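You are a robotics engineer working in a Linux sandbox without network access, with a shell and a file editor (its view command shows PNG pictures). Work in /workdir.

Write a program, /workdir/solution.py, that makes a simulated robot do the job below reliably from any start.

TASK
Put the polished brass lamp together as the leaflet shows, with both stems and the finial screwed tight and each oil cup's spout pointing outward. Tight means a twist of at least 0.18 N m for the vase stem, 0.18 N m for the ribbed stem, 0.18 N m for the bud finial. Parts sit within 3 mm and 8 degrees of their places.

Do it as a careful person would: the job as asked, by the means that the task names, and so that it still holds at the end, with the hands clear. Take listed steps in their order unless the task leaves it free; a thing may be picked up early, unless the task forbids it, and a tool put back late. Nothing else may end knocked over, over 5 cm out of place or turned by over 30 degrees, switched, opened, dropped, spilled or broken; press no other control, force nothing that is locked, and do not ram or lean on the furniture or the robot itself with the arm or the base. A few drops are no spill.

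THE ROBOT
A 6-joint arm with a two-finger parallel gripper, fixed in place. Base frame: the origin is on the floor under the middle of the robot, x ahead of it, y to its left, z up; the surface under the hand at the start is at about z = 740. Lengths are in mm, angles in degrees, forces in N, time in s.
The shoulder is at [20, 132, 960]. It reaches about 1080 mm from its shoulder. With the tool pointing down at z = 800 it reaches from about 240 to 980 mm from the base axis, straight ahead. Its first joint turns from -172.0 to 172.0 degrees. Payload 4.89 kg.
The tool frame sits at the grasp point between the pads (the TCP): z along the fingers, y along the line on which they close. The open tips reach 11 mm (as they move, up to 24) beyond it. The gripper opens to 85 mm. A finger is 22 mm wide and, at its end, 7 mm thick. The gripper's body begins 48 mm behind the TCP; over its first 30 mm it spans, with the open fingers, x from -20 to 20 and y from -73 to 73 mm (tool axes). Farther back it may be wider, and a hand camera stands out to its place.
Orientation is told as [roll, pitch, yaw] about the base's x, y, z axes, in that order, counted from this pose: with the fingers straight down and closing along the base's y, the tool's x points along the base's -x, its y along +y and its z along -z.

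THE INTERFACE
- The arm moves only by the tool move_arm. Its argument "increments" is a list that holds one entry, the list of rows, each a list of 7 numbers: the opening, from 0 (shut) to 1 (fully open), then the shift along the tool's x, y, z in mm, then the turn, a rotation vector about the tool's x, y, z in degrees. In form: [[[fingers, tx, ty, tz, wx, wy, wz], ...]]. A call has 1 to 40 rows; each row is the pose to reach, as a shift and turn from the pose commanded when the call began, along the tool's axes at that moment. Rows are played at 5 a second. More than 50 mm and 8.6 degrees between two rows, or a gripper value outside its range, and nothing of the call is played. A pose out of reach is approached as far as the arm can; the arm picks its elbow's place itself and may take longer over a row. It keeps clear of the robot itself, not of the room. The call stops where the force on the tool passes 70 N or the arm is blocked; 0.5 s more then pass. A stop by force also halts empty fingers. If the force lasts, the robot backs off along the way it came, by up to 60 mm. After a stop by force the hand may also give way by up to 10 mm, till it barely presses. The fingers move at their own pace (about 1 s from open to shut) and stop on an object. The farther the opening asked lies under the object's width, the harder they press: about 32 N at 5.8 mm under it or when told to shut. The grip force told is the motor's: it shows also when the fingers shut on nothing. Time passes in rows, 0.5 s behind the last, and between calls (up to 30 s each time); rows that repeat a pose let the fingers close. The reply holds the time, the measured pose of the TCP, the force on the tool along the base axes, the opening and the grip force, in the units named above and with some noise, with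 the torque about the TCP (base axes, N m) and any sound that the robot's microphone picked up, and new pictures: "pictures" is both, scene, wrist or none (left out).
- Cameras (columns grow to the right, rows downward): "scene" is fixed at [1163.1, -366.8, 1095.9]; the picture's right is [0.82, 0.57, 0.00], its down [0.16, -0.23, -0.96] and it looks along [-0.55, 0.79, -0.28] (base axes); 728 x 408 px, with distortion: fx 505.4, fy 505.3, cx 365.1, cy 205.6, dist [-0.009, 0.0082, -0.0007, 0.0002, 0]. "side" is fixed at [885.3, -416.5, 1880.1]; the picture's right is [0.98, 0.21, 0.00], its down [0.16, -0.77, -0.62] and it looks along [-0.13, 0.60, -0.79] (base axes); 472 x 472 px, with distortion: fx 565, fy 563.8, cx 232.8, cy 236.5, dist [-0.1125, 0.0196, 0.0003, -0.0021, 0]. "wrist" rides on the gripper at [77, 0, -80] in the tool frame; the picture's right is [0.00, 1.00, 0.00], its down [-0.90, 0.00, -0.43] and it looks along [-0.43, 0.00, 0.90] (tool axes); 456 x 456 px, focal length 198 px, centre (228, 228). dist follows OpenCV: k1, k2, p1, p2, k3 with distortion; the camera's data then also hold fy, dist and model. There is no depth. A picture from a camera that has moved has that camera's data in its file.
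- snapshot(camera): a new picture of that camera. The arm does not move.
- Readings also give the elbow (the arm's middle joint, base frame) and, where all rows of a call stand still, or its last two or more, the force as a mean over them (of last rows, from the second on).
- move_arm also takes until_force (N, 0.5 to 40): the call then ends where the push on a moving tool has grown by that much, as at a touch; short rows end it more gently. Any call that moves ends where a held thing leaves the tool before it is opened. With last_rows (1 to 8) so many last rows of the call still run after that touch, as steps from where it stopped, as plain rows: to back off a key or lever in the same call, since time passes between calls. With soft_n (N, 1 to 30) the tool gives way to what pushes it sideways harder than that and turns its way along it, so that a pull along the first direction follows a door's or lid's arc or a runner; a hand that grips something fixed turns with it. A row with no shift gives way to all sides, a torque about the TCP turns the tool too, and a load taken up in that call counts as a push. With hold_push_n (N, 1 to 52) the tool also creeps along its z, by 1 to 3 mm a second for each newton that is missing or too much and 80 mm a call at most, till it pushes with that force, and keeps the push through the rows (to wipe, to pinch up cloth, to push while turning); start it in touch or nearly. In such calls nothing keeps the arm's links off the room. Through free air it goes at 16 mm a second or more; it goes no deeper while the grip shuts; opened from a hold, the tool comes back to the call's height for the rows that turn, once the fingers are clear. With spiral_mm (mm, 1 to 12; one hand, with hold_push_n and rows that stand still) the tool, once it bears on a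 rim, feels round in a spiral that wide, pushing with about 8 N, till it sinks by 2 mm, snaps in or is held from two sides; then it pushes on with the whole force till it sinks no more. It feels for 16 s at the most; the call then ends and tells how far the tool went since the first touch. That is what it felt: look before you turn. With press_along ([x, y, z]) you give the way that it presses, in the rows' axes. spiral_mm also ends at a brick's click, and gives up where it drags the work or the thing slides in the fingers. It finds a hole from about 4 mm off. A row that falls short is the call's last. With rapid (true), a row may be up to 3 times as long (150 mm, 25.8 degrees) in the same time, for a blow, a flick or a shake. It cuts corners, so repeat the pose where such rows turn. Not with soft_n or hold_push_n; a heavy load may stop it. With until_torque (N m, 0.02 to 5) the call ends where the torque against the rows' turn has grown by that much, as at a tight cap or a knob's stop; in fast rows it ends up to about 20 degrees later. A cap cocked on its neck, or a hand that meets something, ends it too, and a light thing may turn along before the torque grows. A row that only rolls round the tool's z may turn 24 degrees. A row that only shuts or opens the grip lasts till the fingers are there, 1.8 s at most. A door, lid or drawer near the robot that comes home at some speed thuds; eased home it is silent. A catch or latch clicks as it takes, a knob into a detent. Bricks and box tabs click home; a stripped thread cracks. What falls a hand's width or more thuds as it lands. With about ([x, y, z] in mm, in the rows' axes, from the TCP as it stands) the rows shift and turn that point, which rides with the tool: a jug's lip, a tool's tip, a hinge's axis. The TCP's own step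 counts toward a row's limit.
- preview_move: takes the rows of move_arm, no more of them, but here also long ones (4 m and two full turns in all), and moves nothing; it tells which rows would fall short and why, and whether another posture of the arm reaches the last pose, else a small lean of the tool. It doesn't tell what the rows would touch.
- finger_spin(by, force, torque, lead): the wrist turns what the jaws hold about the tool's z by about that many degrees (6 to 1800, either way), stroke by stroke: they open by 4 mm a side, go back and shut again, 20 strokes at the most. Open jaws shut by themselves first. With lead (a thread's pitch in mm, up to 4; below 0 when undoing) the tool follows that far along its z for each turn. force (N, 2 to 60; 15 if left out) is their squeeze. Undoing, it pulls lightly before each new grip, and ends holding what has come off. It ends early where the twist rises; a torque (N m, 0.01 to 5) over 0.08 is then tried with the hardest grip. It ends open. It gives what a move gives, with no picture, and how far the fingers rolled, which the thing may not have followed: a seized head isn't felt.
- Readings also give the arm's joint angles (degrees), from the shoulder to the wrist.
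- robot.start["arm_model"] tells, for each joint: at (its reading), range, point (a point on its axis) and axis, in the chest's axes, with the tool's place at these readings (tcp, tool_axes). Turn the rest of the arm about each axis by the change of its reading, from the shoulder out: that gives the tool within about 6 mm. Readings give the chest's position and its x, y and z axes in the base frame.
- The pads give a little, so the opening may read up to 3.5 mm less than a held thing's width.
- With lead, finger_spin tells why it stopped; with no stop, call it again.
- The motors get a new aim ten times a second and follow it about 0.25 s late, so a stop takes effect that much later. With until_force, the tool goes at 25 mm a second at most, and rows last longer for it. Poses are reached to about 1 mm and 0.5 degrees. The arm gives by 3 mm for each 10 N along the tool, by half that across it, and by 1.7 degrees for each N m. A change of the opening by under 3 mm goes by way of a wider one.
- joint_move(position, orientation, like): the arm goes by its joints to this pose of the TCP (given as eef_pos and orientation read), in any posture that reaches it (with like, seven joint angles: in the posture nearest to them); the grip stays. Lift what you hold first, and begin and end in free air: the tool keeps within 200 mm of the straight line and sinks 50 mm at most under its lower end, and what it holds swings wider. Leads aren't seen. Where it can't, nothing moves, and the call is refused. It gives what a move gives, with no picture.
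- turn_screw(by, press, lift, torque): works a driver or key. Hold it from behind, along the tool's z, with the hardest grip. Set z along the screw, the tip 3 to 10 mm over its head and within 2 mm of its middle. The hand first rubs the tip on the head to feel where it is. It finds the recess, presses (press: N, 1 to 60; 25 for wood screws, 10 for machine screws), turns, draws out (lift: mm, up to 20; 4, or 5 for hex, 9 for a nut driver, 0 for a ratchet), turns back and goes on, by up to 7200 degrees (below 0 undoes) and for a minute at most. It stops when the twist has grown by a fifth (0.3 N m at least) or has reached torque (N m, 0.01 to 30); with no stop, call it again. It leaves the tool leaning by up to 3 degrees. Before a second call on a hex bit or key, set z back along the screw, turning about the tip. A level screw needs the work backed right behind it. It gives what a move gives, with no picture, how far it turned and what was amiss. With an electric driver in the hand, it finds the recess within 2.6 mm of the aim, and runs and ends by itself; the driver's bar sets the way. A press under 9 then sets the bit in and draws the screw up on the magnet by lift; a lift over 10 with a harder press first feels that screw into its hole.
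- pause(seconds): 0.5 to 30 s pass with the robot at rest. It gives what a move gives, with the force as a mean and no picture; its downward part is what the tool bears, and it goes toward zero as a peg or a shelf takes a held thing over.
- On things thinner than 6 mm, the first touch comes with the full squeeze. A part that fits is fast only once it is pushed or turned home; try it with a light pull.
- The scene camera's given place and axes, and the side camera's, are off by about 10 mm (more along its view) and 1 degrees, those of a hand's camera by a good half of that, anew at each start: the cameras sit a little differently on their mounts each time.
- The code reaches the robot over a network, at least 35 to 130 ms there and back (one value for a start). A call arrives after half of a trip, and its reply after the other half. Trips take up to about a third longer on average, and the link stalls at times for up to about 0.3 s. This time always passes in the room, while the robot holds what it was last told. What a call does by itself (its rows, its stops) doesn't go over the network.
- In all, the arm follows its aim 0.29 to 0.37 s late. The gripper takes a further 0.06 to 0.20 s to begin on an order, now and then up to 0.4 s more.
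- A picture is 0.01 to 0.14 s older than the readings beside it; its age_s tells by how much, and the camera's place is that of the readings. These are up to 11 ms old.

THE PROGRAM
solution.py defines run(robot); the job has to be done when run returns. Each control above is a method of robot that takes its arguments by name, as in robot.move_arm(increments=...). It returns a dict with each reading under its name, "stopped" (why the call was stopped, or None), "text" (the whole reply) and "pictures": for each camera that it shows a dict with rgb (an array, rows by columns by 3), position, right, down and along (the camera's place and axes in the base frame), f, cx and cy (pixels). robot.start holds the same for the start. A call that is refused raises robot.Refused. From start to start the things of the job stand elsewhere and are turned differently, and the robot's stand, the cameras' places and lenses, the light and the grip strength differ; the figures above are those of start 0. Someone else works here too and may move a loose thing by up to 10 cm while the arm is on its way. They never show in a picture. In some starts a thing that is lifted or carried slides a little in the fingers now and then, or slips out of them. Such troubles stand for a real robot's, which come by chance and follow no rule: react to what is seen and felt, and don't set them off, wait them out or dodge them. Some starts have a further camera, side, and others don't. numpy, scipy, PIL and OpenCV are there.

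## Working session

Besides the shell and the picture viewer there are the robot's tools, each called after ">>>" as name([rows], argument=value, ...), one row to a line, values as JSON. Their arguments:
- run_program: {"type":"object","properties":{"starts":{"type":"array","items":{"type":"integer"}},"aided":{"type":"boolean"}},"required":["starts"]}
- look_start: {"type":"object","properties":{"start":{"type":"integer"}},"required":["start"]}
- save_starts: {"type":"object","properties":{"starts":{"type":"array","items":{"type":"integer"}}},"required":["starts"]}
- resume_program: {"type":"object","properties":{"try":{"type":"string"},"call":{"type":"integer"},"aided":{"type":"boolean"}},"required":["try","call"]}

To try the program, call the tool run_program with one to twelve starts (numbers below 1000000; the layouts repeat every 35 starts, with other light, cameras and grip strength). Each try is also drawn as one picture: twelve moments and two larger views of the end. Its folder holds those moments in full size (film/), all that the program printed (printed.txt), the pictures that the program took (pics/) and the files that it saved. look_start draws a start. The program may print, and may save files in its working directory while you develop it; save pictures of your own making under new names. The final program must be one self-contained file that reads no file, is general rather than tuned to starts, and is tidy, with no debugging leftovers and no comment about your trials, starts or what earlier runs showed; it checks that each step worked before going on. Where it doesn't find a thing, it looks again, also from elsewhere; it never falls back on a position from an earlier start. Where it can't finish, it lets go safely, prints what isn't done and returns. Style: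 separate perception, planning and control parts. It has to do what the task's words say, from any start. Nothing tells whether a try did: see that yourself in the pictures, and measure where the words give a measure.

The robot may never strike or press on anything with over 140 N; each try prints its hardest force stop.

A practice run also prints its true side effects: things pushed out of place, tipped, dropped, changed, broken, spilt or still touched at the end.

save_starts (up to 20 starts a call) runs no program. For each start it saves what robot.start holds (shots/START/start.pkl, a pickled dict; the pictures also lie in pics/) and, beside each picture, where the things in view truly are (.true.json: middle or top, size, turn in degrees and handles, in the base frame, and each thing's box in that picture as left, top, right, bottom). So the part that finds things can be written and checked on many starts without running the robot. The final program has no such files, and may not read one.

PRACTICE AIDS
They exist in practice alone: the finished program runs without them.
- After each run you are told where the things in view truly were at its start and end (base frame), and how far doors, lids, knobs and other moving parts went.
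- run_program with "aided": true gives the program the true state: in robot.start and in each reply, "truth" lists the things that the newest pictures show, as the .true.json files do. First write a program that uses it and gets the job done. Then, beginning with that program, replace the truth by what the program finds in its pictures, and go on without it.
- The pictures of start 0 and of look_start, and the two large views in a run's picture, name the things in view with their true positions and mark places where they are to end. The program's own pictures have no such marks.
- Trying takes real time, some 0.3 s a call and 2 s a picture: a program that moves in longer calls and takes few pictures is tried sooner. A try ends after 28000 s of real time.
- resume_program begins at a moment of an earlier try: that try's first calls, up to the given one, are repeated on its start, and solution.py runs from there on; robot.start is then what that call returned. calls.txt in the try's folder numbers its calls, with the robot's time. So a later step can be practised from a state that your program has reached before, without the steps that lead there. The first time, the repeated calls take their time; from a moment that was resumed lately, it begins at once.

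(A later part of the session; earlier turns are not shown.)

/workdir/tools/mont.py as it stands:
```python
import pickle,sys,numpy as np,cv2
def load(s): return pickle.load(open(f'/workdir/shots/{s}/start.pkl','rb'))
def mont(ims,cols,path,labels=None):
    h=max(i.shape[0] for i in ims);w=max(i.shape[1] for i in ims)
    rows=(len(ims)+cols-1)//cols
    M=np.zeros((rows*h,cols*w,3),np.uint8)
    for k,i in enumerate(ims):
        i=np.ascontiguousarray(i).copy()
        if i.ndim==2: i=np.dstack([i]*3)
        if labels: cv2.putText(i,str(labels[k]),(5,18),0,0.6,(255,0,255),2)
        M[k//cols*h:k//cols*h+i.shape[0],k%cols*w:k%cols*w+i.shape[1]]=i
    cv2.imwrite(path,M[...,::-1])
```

View /workdir/tmp/a.png

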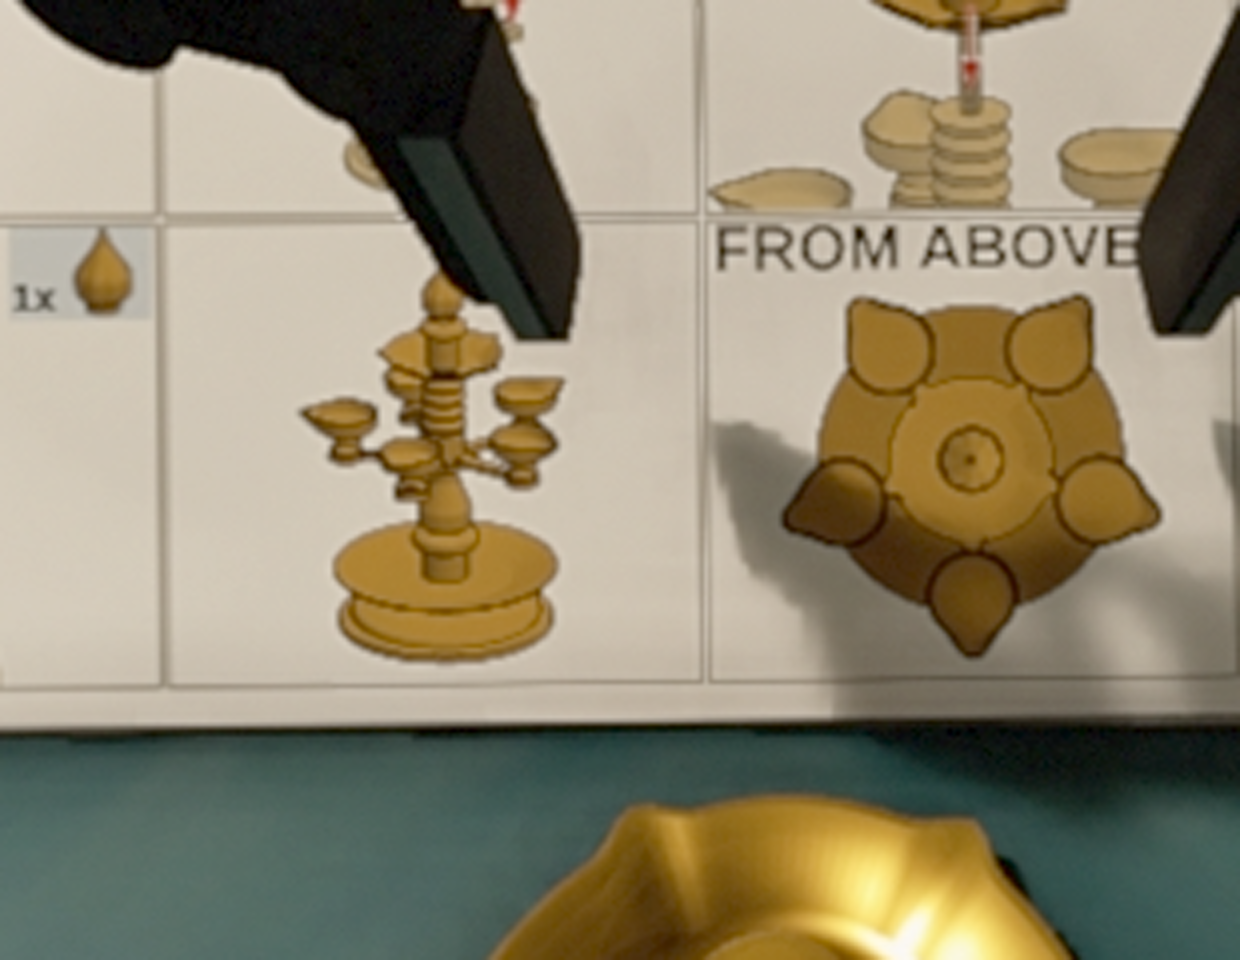

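View /workdir/tmp/m1.png

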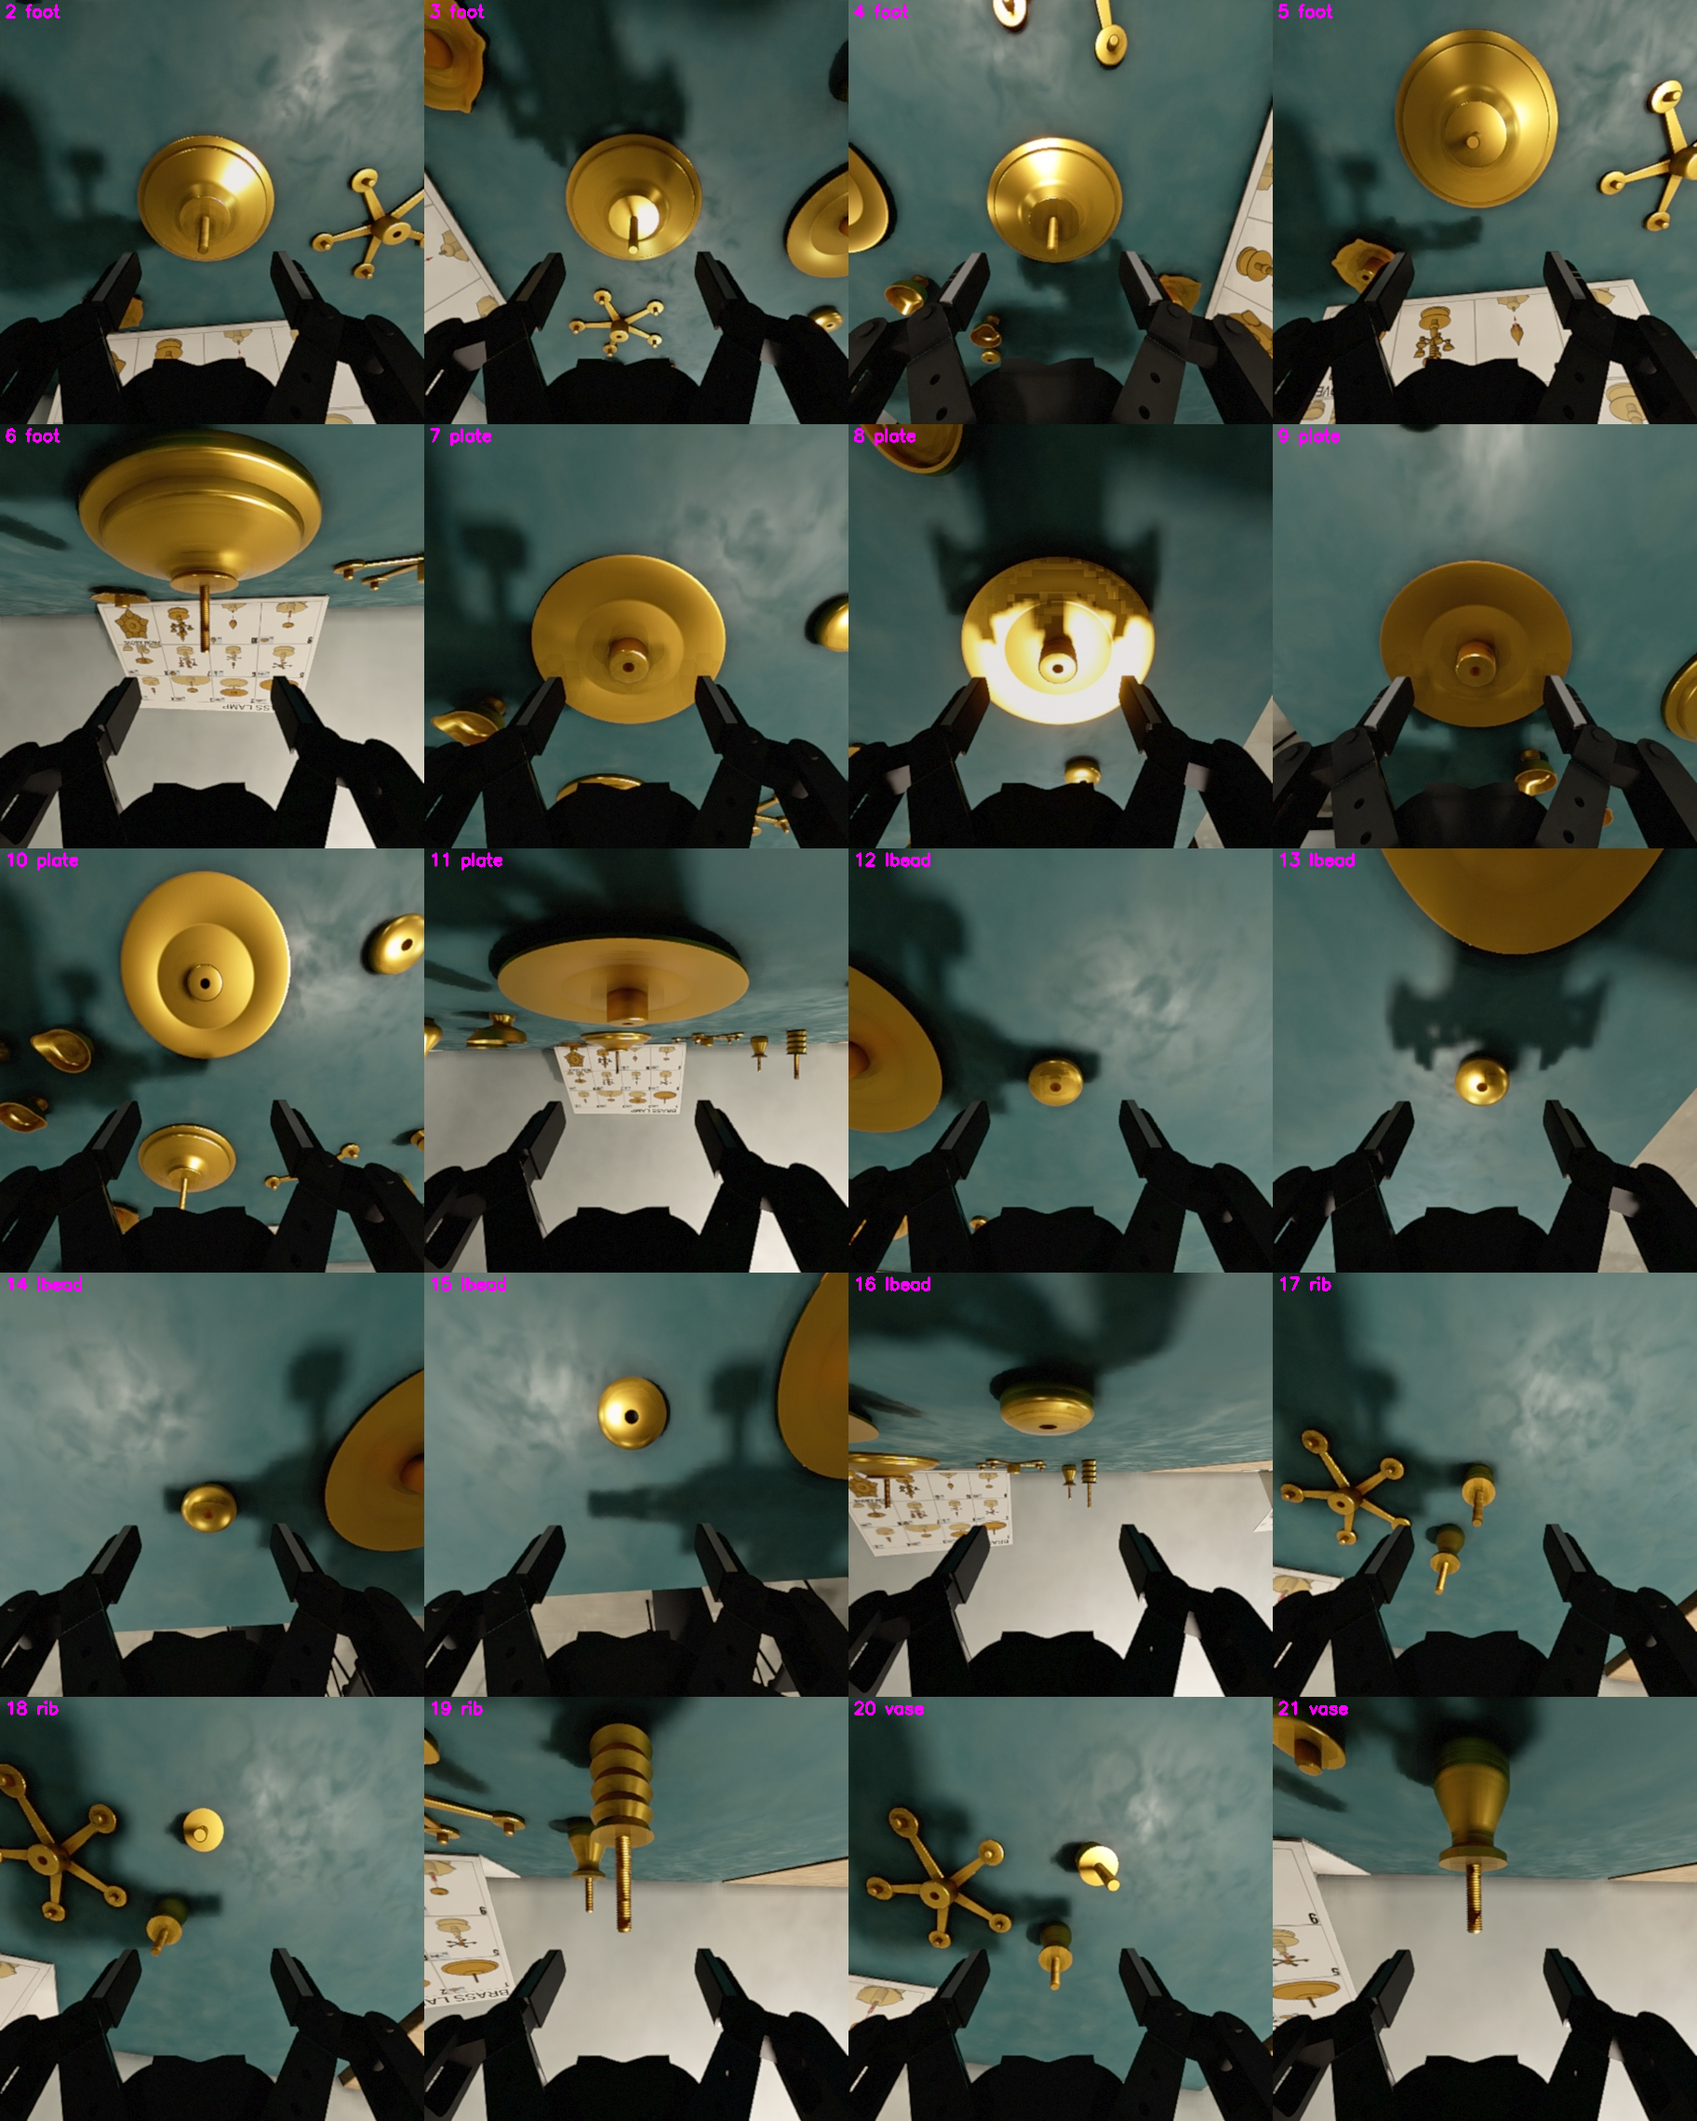

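View /workdir/tmp/m2.png

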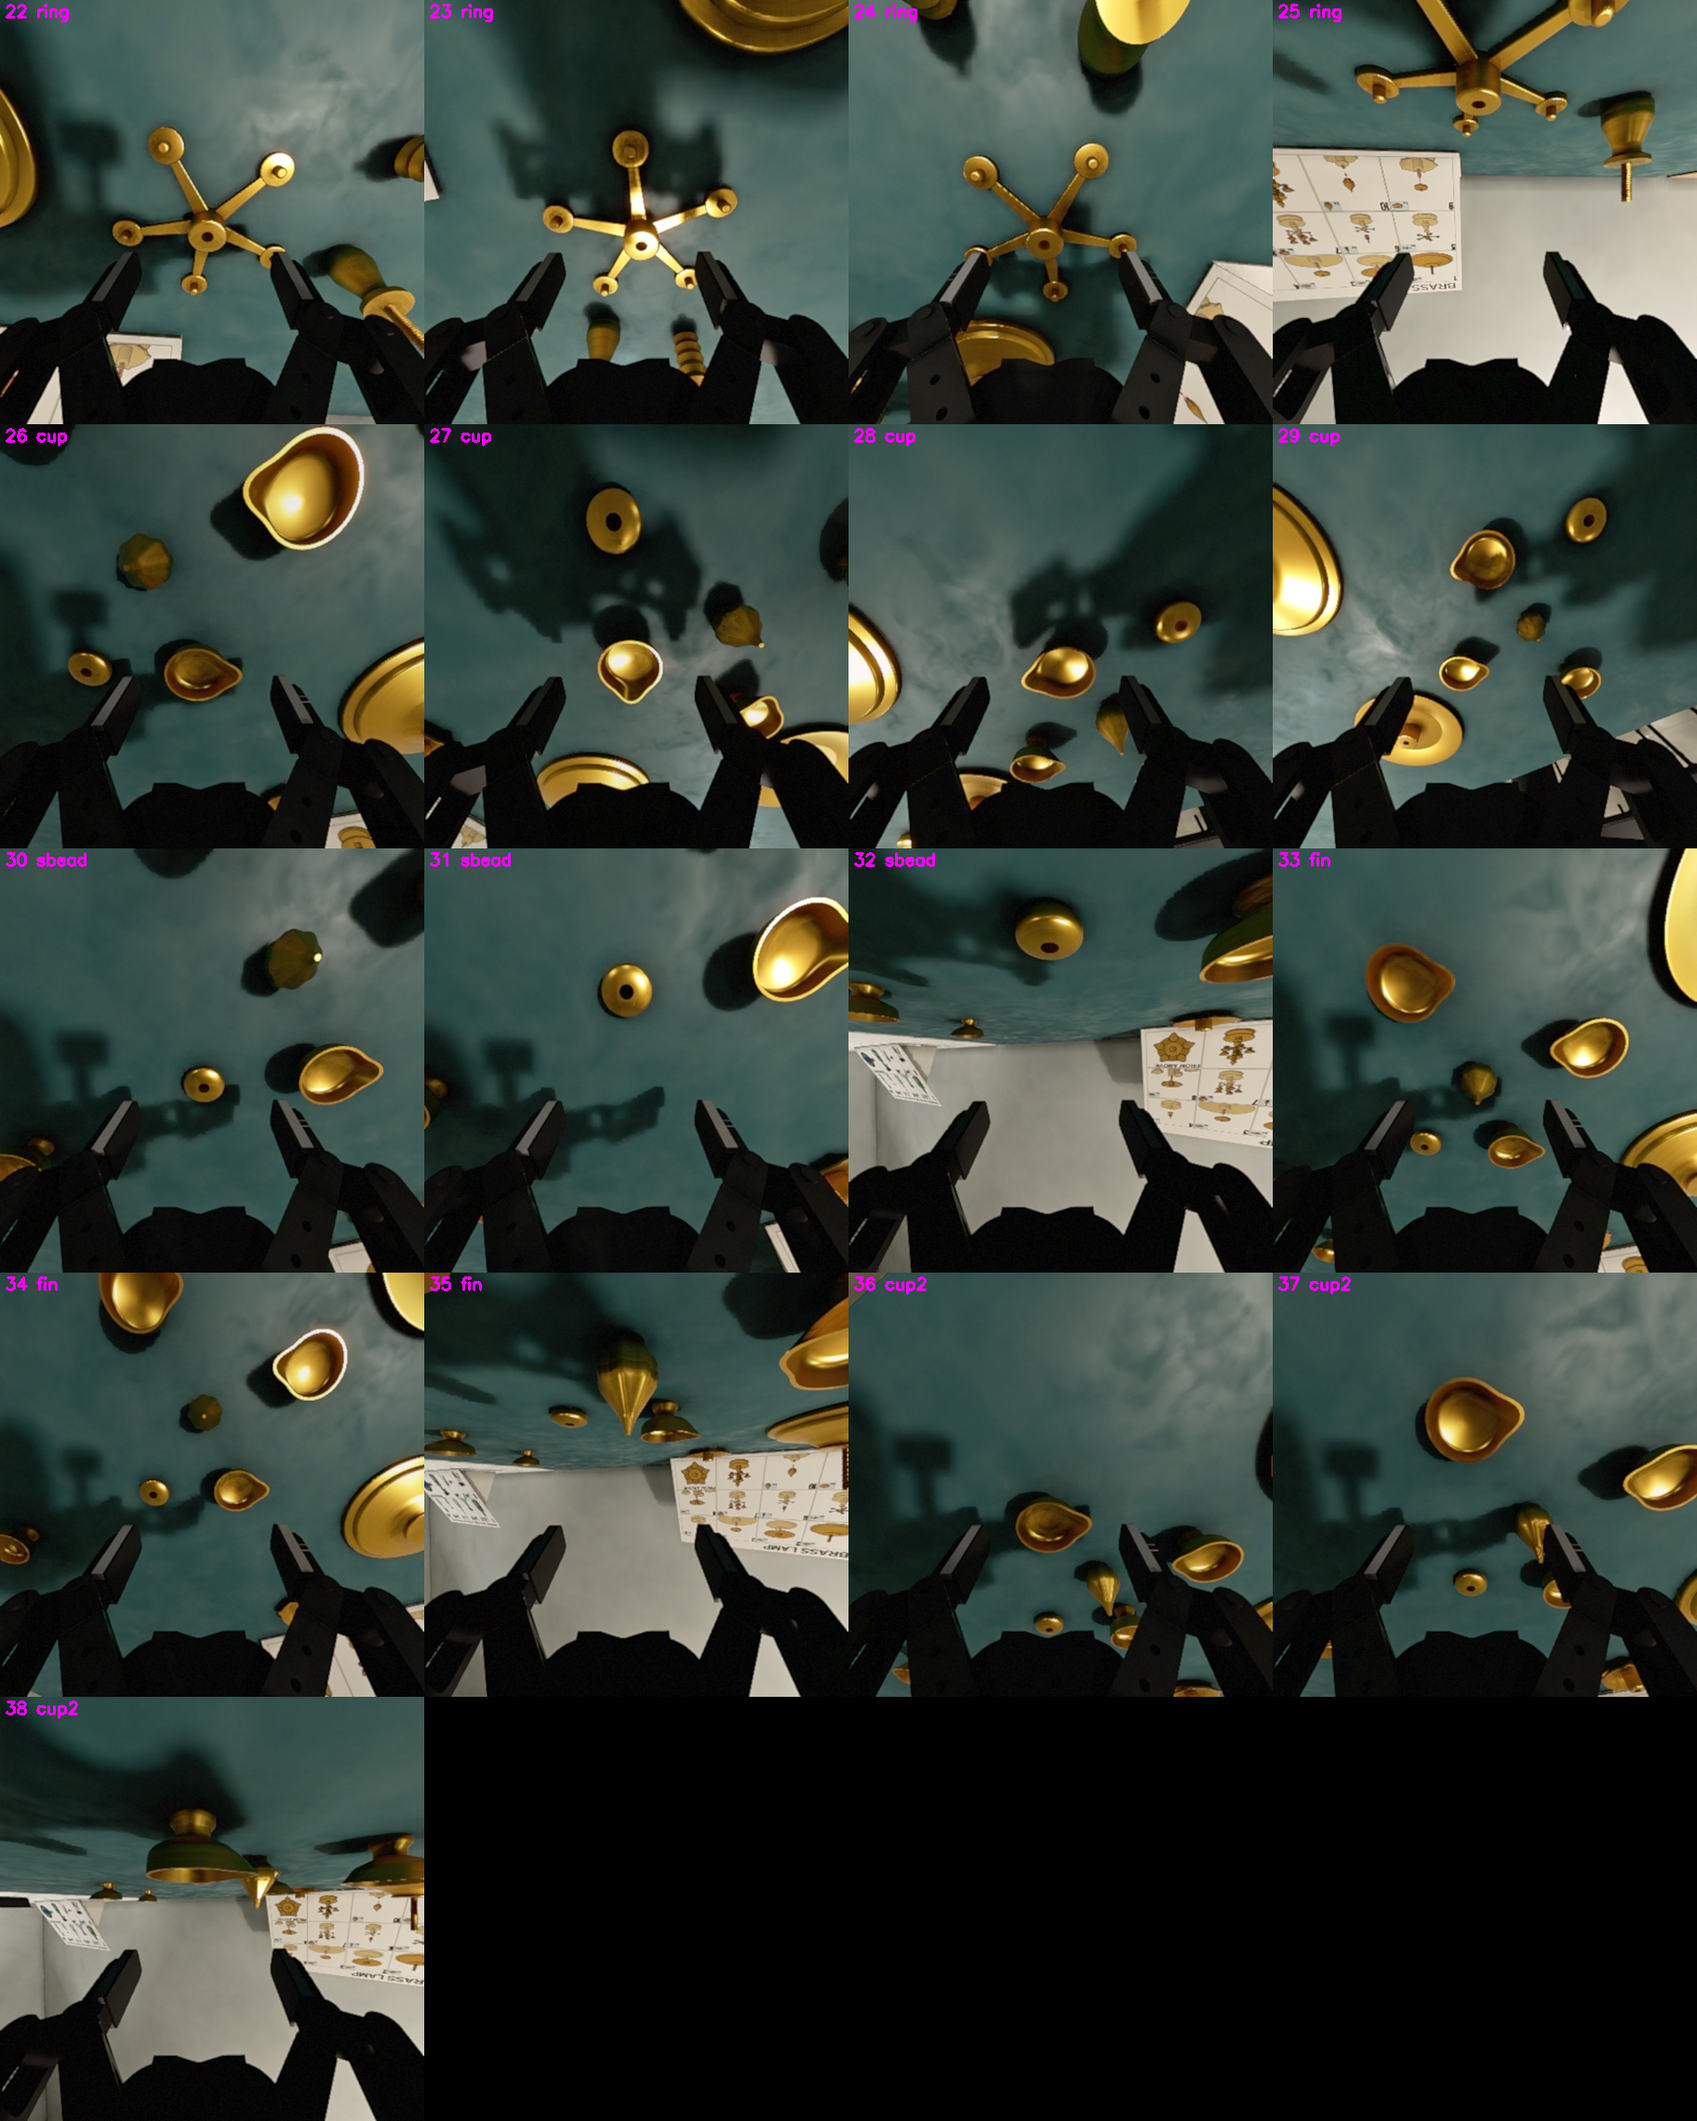

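```bash
cd /workdir; python3 - <<'E'
import sys; sys.path.insert(0,'tools')
from mont import *
np.set_printoptions(linewidth=250)
L=pickle.load(open('runs/005_start0/log.pkl','rb'))
def W(i): return L[i][1]['pictures']['wrist']['rgb']
print(W(7)[230,108:122].T); print(W(7)[230,316:330].T)
print(W(8)[260,112:130].T)
print(W(34)[150,190:246:2].T)
print(W(21)[30:80:2,218].T)
print(W(15)[150,178:190].T,W(15)[150,252:268].T)
def chroma(im):
    f=cv2.GaussianBlur(im.astype(np.float32),(0,0),0.6)
    return (0.5*(f[...,0]+f[...,1])-f[...,2])/(0.5*(f[...,0]+f[...,1])+f[...,2]+8)
ims=[]
for i in (8,21,34,38):
    c=chroma(W(i)); ims.append(cv2.applyColorMap(np.clip((c+0.2)*255/1.0,0,255).astype(np.uint8),cv2.COLORMAP_TURBO)[...,::-1])
for s in (3,5,10,11):
    c=chroma(load(s)['pictures']['wrist']['rgb']); ims.append(cv2.applyColorMap(np.clip((c+0.2)*255/1.0,0,255).astype(np.uint8),cv2.COLORMAP_TURBO)[...,::-1])
mont(ims,4,'tmp/a.png')
E
```

```text
[[ 3  2  1  3  2  3  8 40 73 79 78 80 80 80]
 [ 5  4  2  3  2  1  1 24 48 50 49 50 49 50]
 [ 3  3  2  3  2  0  0  2 14  9  4  5  4  4]]
[[190 194 196 200 203 218 221 171  94  55  51  51  51  51]
 [136 140 143 147 152 170 178 139  80  58  63  65  65  66]
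 [ 29  32  32  33  34  52  73  66  42  43  56  59  60  61]]
[[ 49  49  48  47  48  47  48  49  48  48  48  48  49  58 105 166 195 212]
 [ 63  62  62  61  62  60  60  61  59  58  56  55  51  50  81 131 156 174]
 [ 55  54  54  53  54  51  51  51  49  48  47  45  38  25  33  52  53  58]]
[[26 24  3  2  2  1  4 10 11 10 12 13 15 16 21 25 30 38 49 48 44 41 37 32 27 32 31 32]
 [45 42 12  4  2  2  6 13 13 13 13 13 15 14 15 17 22 24 29 29 28 26 23 23 26 44 46 47]
 [41 38  9  2  2  3  0  2  2  1  1  1  2  0  0  0  0  2  4  4  3  3  1  4 16 40 41 42]]
[[ 1  1  1  1  1  1  1  5  8  9 11  9 11 11 10 12 12 14 10 11 16 30 42 53 56]
 [ 1  2  1  0  1  1  2  7 12 13 16 13 14 16 15 16 16 17 15 17 18 25 28 35 35]
 [ 1  2  1  0  0  1  0  1  2  1  2  1  2  1  0  2  2  2  0  1  1  3  1  3  2]]
[[111 110 109 107 107 107 108 102  96 131 174 212]
 [115 114 113 111 110 109 108  95  78 105 146 185]
 [103 103 101  99  99  98  94  72  34  32  48  72]] [[63 61 61 62 61 62 64 57 27  5  4  3 17 35 39 42]
 [37 36 35 36 36 36 40 38 16  1  5  8 27 49 56 59]
 [ 2  2  2  3  2  3  8 12  0  0  2  5 23 44 50 52]]
```

View /workdir/tmp/a.png

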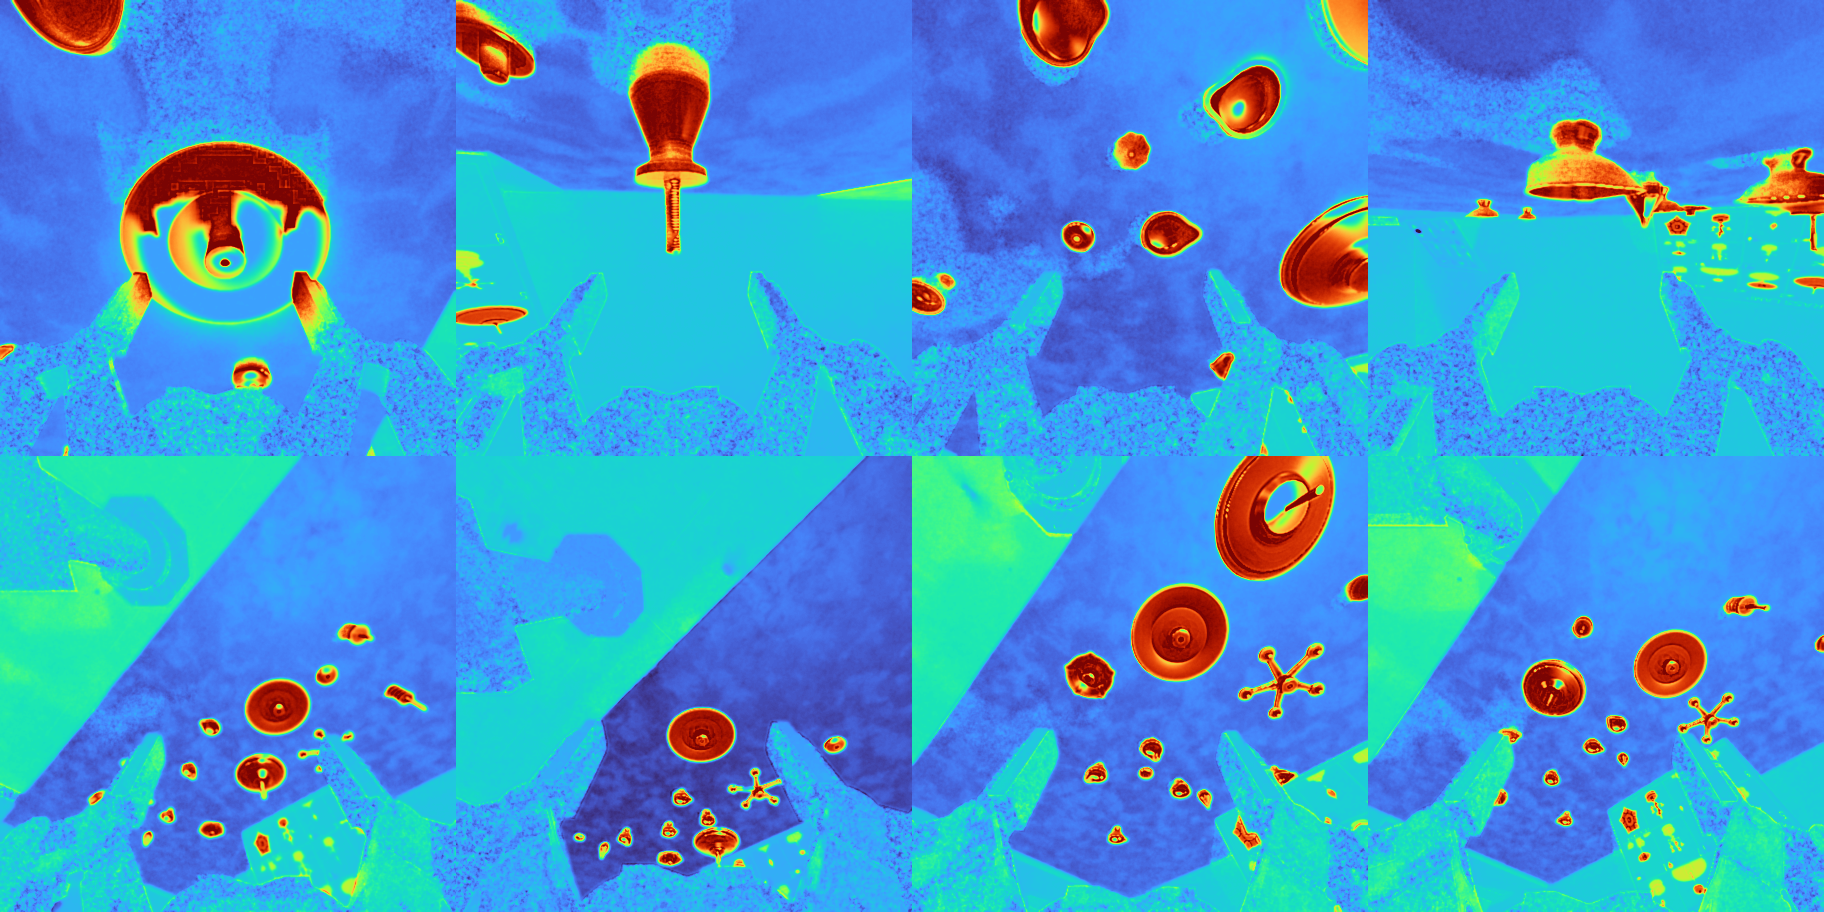

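```bash
cd /workdir; cat > dev/vis.py <<'E'
import numpy as np, cv2
from scipy.spatial.transform import Rotation as Rot
TABLE=740.
class View:
    def __init__(s,pic):
        s.rgb=pic['rgb']; s.p0=np.array(pic['position'],float)
        R=np.array([pic['right'],pic['down'],pic['along']],float).T
        U,_,V=np.linalg.svd(R); s.R0=U@V
        s.f=pic['f']; s.c=np.array([pic['cx']-.5,pic['cy']-.5]); s.mount(np.zeros(6))
        s.img=s.rgb.astype(np.float32)
        f=cv2.GaussianBlur(s.img,(0,0),0.6); y=.5*(f[...,0]+f[...,1])
        ch=(y-f[...,2])/(y+f[...,2]+8)
        s.brass=np.maximum(np.clip((ch-.12)/.3,0,1),np.clip((f[...,0]-190)/40,0,1))
    def mount(s,m):
        s.p=s.p0+s.R0@m[:3]; s.R=s.R0@Rot.from_rotvec(m[3:6],degrees=True).as_matrix()
        s.k=m[6:] if len(m)>6 else (0,0)
    def project(s,X):
        q=(X-s.p)@s.R; x=q[...,:2]/np.maximum(q[...,2:],1.)
        return x*s.f*(1+s.k[0]*.01+s.k[1]*.01*(x**2).sum(-1,keepdims=True))+s.c
    def sample(s,img,uv):
        uv=uv.astype(np.float32); return cv2.remap(img,uv[...,0],uv[...,1],cv2.INTER_LINEAR,borderMode=cv2.BORDER_REPLICATE)
def circle(r,z,x=0,y=0,n=72):
    a=np.arange(n)*2*np.pi/n; return np.c_[x+r*np.cos(a),y+r*np.sin(a),np.full(n,float(z))]
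def lathe(prof,x=0,y=0,n=72):
    return [np.r_[circle(*a,x,y,n),circle(*b,x,y,n)] for a,b in zip(prof,prof[1:]) if a[1]!=b[1]]
def outline(v,pieces,step=1.5):
    S=3; H,W=v.rgb.shape[:2]; mask=np.zeros((H*S,W*S),np.uint8); out=[]
    for k,X in enumerate(pieces):
        uv=v.project(X); i=cv2.convexHull(uv.astype(np.float32),returnPoints=False)[:,0]
        cv2.fillConvexPoly(mask,np.round(np.clip(uv[i],-3000,3000)*S*16).astype(np.int32),1,shift=4)
        j=np.roll(i,-1); e=uv[j]-uv[i]; L=np.hypot(*e.T)+1e-9; cum=np.r_[0,np.cumsum(L)]
        t=np.arange(step/2,min(cum[-1],3000),step); m=np.searchsorted(cum,t)-1; w=((t-cum[m])/L[m])[:,None]
        out.append((np.full(len(m),k),i[m],j[m],w,X[i[m]]*(1-w)+X[j[m]]*w,np.c_[e[m,1],-e[m,0]]/L[m,None]))
    K,I,J,Wt,P,N=[np.concatenate(a) for a in zip(*out)]
    uv=v.project(P); q=np.round((uv+N*.55)*S).astype(int)
    ok=(uv>4).all(1)&(uv<[W-5,H-5]).all(1)
    ok[ok]=mask[q[ok,1],q[ok,0]]==0
    return K[ok],I[ok],J[ok],Wt[ok],P[ok],N[ok],uv[ok]
def edges(v,uv,N,reach):
    s=np.arange(-reach-3,reach+3.01,.25); G=uv[:,None]+N[:,None]*s[None,:,None]
    b=v.sample(v.brass,G); cs=np.cumsum(b,1)
    k=np.arange(12,len(s)-12); sc=((cs[:,k]-cs[:,k-12])-(cs[:,k+12]-cs[:,k]))/12
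    best=k[np.argmax(sc-.1*np.abs(s[k])/reach,1)]; rows=np.arange(len(uv))
    q=sc[rows,best-12]
    C=v.sample(v.img,G); g=np.zeros(b.shape); g[:,2:-2]=np.linalg.norm(C[:,4:]-C[:,:-4],axis=2)
    off=np.arange(-7,6); idx=best[:,None]+off
    pk=idx[rows,np.argmax(g[rows[:,None],idx]*np.exp(-(off*.25+.25)**2/(2*1.2**2)),1)]
    idx=np.clip(pk[:,None]+np.arange(-4,5),0,len(s)-1); w=g[rows[:,None],idx]; w=np.maximum(w-.5*w.max(1,keepdims=True),0)+1e-9
    return (w*s[idx]).sum(1)/w.sum(1), q>.5
E
cat > dev/cal1.py <<'E'
import sys,pickle; sys.path[:0]=['tools','dev']
from vis import *; from mont import mont
from scipy.optimize import least_squares
np.set_printoptions(precision=2,suppress=True,linewidth=200)
L=pickle.load(open('runs/005_start0/log.pkl','rb'))
V={i:View(L[i][1]['pictures']['wrist']) for i in range(len(L))}
obj={'foot':([693,515,72,744],[2,3,4,5,10]),'plate':([486,378,76,752],[7,8,9,10,12,14,15]),'lbead':([357,483,21.5,747.5],[12,13,14,15,10]),'sbead':([775,230,15.5,746],[27,28,29,30,31,34])}
names=list(obj)
x=np.r_[np.zeros(8),np.concatenate([obj[n][0] for n in names])].astype(float)
def pcs(p): return [circle(p[2],p[3],p[0],p[1],180)]
for reach in (20,12,6,3,2,2):
    obs=[]
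    for k,n in enumerate(names):
        for i in obj[n][1]:
            v=V[i]; v.mount(x[:8]); K,I,J,W,P,N,uv=outline(v,pcs(x[8+4*k:12+4*k]))
            d,ok=edges(v,uv,N,reach); ok&=~((uv[:,1]>268)&(np.abs(uv[:,0]-218)>62))
            obs.append((k,i,I[ok],J[ok],W[ok],N[ok],(uv+N*d[:,None])[ok]))
    def res(x,split=False):
        r=[]
        for k,i,I,J,W,N,E in obs:
            v=V[i]; v.mount(x[:8]); X=pcs(x[8+4*k:12+4*k])[0]; r.append(((v.project(X[I]*(1-W)+X[J]*W)-E)*N).sum(1))
        return r if split else np.r_[np.concatenate(r),x[6:8]*float(sys.argv[1])]
    x=least_squares(res,x,loss='soft_l1' if reach>5 else 'cauchy',f_scale=max(.4,reach/6)).x
print(x[:8]); print(x[8:].reshape(-1,4))
for o,r in zip(obs,res(x,True)):
    A=np.c_[o[5],np.ones(len(r))]; g=np.abs(r)<1.5
    print(names[o[0]],o[1],len(r),'mad',np.median(np.abs(r)).round(2),'shift',np.linalg.lstsq(A[g],r[g],rcond=None)[0])
np.save('tmp/m005.npy',x[:8])
E
python3 dev/cal1.py 0; python3 dev/cal1.py 1000 | head -5
```

```text
[ 5.55 -7.09  3.83  0.05 -0.37  0.56  0.86  0.31]
[[693.49 515.53  71.87 733.98]
 [485.17 378.67  75.17 738.19]
 [357.34 484.07  22.17 737.35]
 [775.33 230.52  15.83 737.38]]
foot 2 285 mad 0.14 shift [ 0.13 -0.18 -0.05]
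foot 3 296 mad 0.13 shift [-0.06  0.01  0.06]
foot 4 271 mad 0.14 shift [ 0.07 -0.04 -0.03]
foot 5 384 mad 0.1 shift [-0.02 -0.    0.03]
foot 10 143 mad 0.36 shift [-0.1   0.11 -0.26]
plate 7 343 mad 0.17 shift [ 0.07  0.17 -0.05]
plate 8 273 mad 0.29 shift [ 0.39 -0.03  0.04]
plate 9 333 mad 0.15 shift [-0.26  0.    0.21]
plate 10 402 mad 0.13 shift [-0.06  0.05 -0.06]
plate 12 120 mad 0.11 shift [ 0.35 -0.7  -0.76]
plate 14 136 mad 0.29 shift [-1.6  -0.74 -1.34]
plate 15 179 mad 0.22 shift [-0.12  0.4  -0.12]
lbead 12 113 mad 1.19 shift [-0.56 -0.66 -0.4 ]
lbead 13 116 mad 0.43 shift [ 0.01 -0.17  0.01]
lbead 14 114 mad 0.57 shift [-0.25  0.08 -0.32]
lbead 15 160 mad 0.19 shift [-0.2   0.05  0.2 ]
lbead 10 100 mad 0.77 shift [ 0.46 -0.12 -0.28]
sbead 27 135 mad 0.26 shift [ 0.15  0.11 -0.01]
sbead 28 97 mad 0.21 shift [ 0.08  0.08 -0.02]
sbead 29 90 mad 0.37 shift [ 0.45 -0.33 -0.13]
sbead 30 83 mad 0.25 shift [-0.14 -0.12 -0.13]
sbead 31 116 mad 0.36 shift [ 0.06 -0.39  0.39]
sbead 34 62 mad 0.11 shift [ 0.07 -0.11  0.  ]
[  5.6    1.35 -12.86   0.03  -0.38   0.6    0.     0.  ]
[[693.47 515.41  71.96 754.05]
 [485.16 378.6   75.22 758.15]
 [357.21 484.05  22.22 756.91]
 [775.34 230.45  15.84 757.21]]
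```

```bash
cd /workdir; cat > dev/unw.py <<'E'
import sys,pickle; sys.path[:0]=['tools','dev']
from vis import *; from mont import mont
L=pickle.load(open('runs/005_start0/log.pkl','rb'))
m=np.array([5.57,-2.9,-4.5,0.04,-0.38,0.58])
def unw(i,xy,R,H,S):
    v=View(L[i][1]['pictures']['wrist']); v.mount(m)
    d=np.array(xy)-v.p[:2]; d/=np.linalg.norm(d); u=np.array([d[1],-d[0],0])
    a,z=np.meshgrid(np.arange(-R,R,1/S),np.arange(H,-12,-1/S))
    X=np.array([*xy,740.])+a[...,None]*u+z[...,None]*np.array([0,0,1.])
    uv=v.project(X).astype(np.float32)
    im=cv2.remap(v.rgb,uv[...,0],uv[...,1],cv2.INTER_CUBIC); im=(255*(im/255.)**.55).astype(np.uint8)
    o=im.copy()
    for zz in range(0,H,10): cv2.line(o,(0,int((H-zz)*S)),(9999,int((H-zz)*S)),(255,255,255),1); cv2.putText(im,str(zz),(2,int((H-zz)*S)-2),0,.45,(255,0,255),1)
    for aa in range(-R//10*10,R,10): cv2.line(o,(int((aa+R)*S),0),(int((aa+R)*S),9999),(255,255,255) if aa else (255,0,0),1)
    print(i,v.p-[*xy,740],np.linalg.norm(v.p[:2]-xy))
    return cv2.addWeighted(o,.3,im,.7,0)
a=[unw(19,(442,733),25,95,7),unw(21,(516,791),25,95,7),unw(35,(677,252),25,95,7),unw(38,(622,188),40,95,7)]
b=[unw(6,(693.5,515.5),80,85,5),unw(11,(485.2,378.6),80,85,5)]
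A=np.hstack(a);B=np.hstack(b); w=max(A.shape[1],B.shape[1])
cv2.imwrite('tmp/a.png',np.vstack([np.pad(x,((0,0),(0,w-x.shape[1]),(0,0))) for x in (A,B)])[...,::-1])
E
python3 dev/unw.py
```

```text
19 [-47.32279131 -74.79529553  78.29854302] 88.50865952835628
21 [-48.97865786 -72.39177487  70.20422196] 87.40410742830727
35 [-85.86037905 -29.04316514  67.97718511] 90.63945130475275
38 [-85.5085352  -21.8425871   42.24995415] 88.25422484241359
6 [-106.87653421  -77.76273949   65.95896268] 132.1727552064482
11 [-104.9489358   -83.16321981   47.19005517] 133.90444448999543
```

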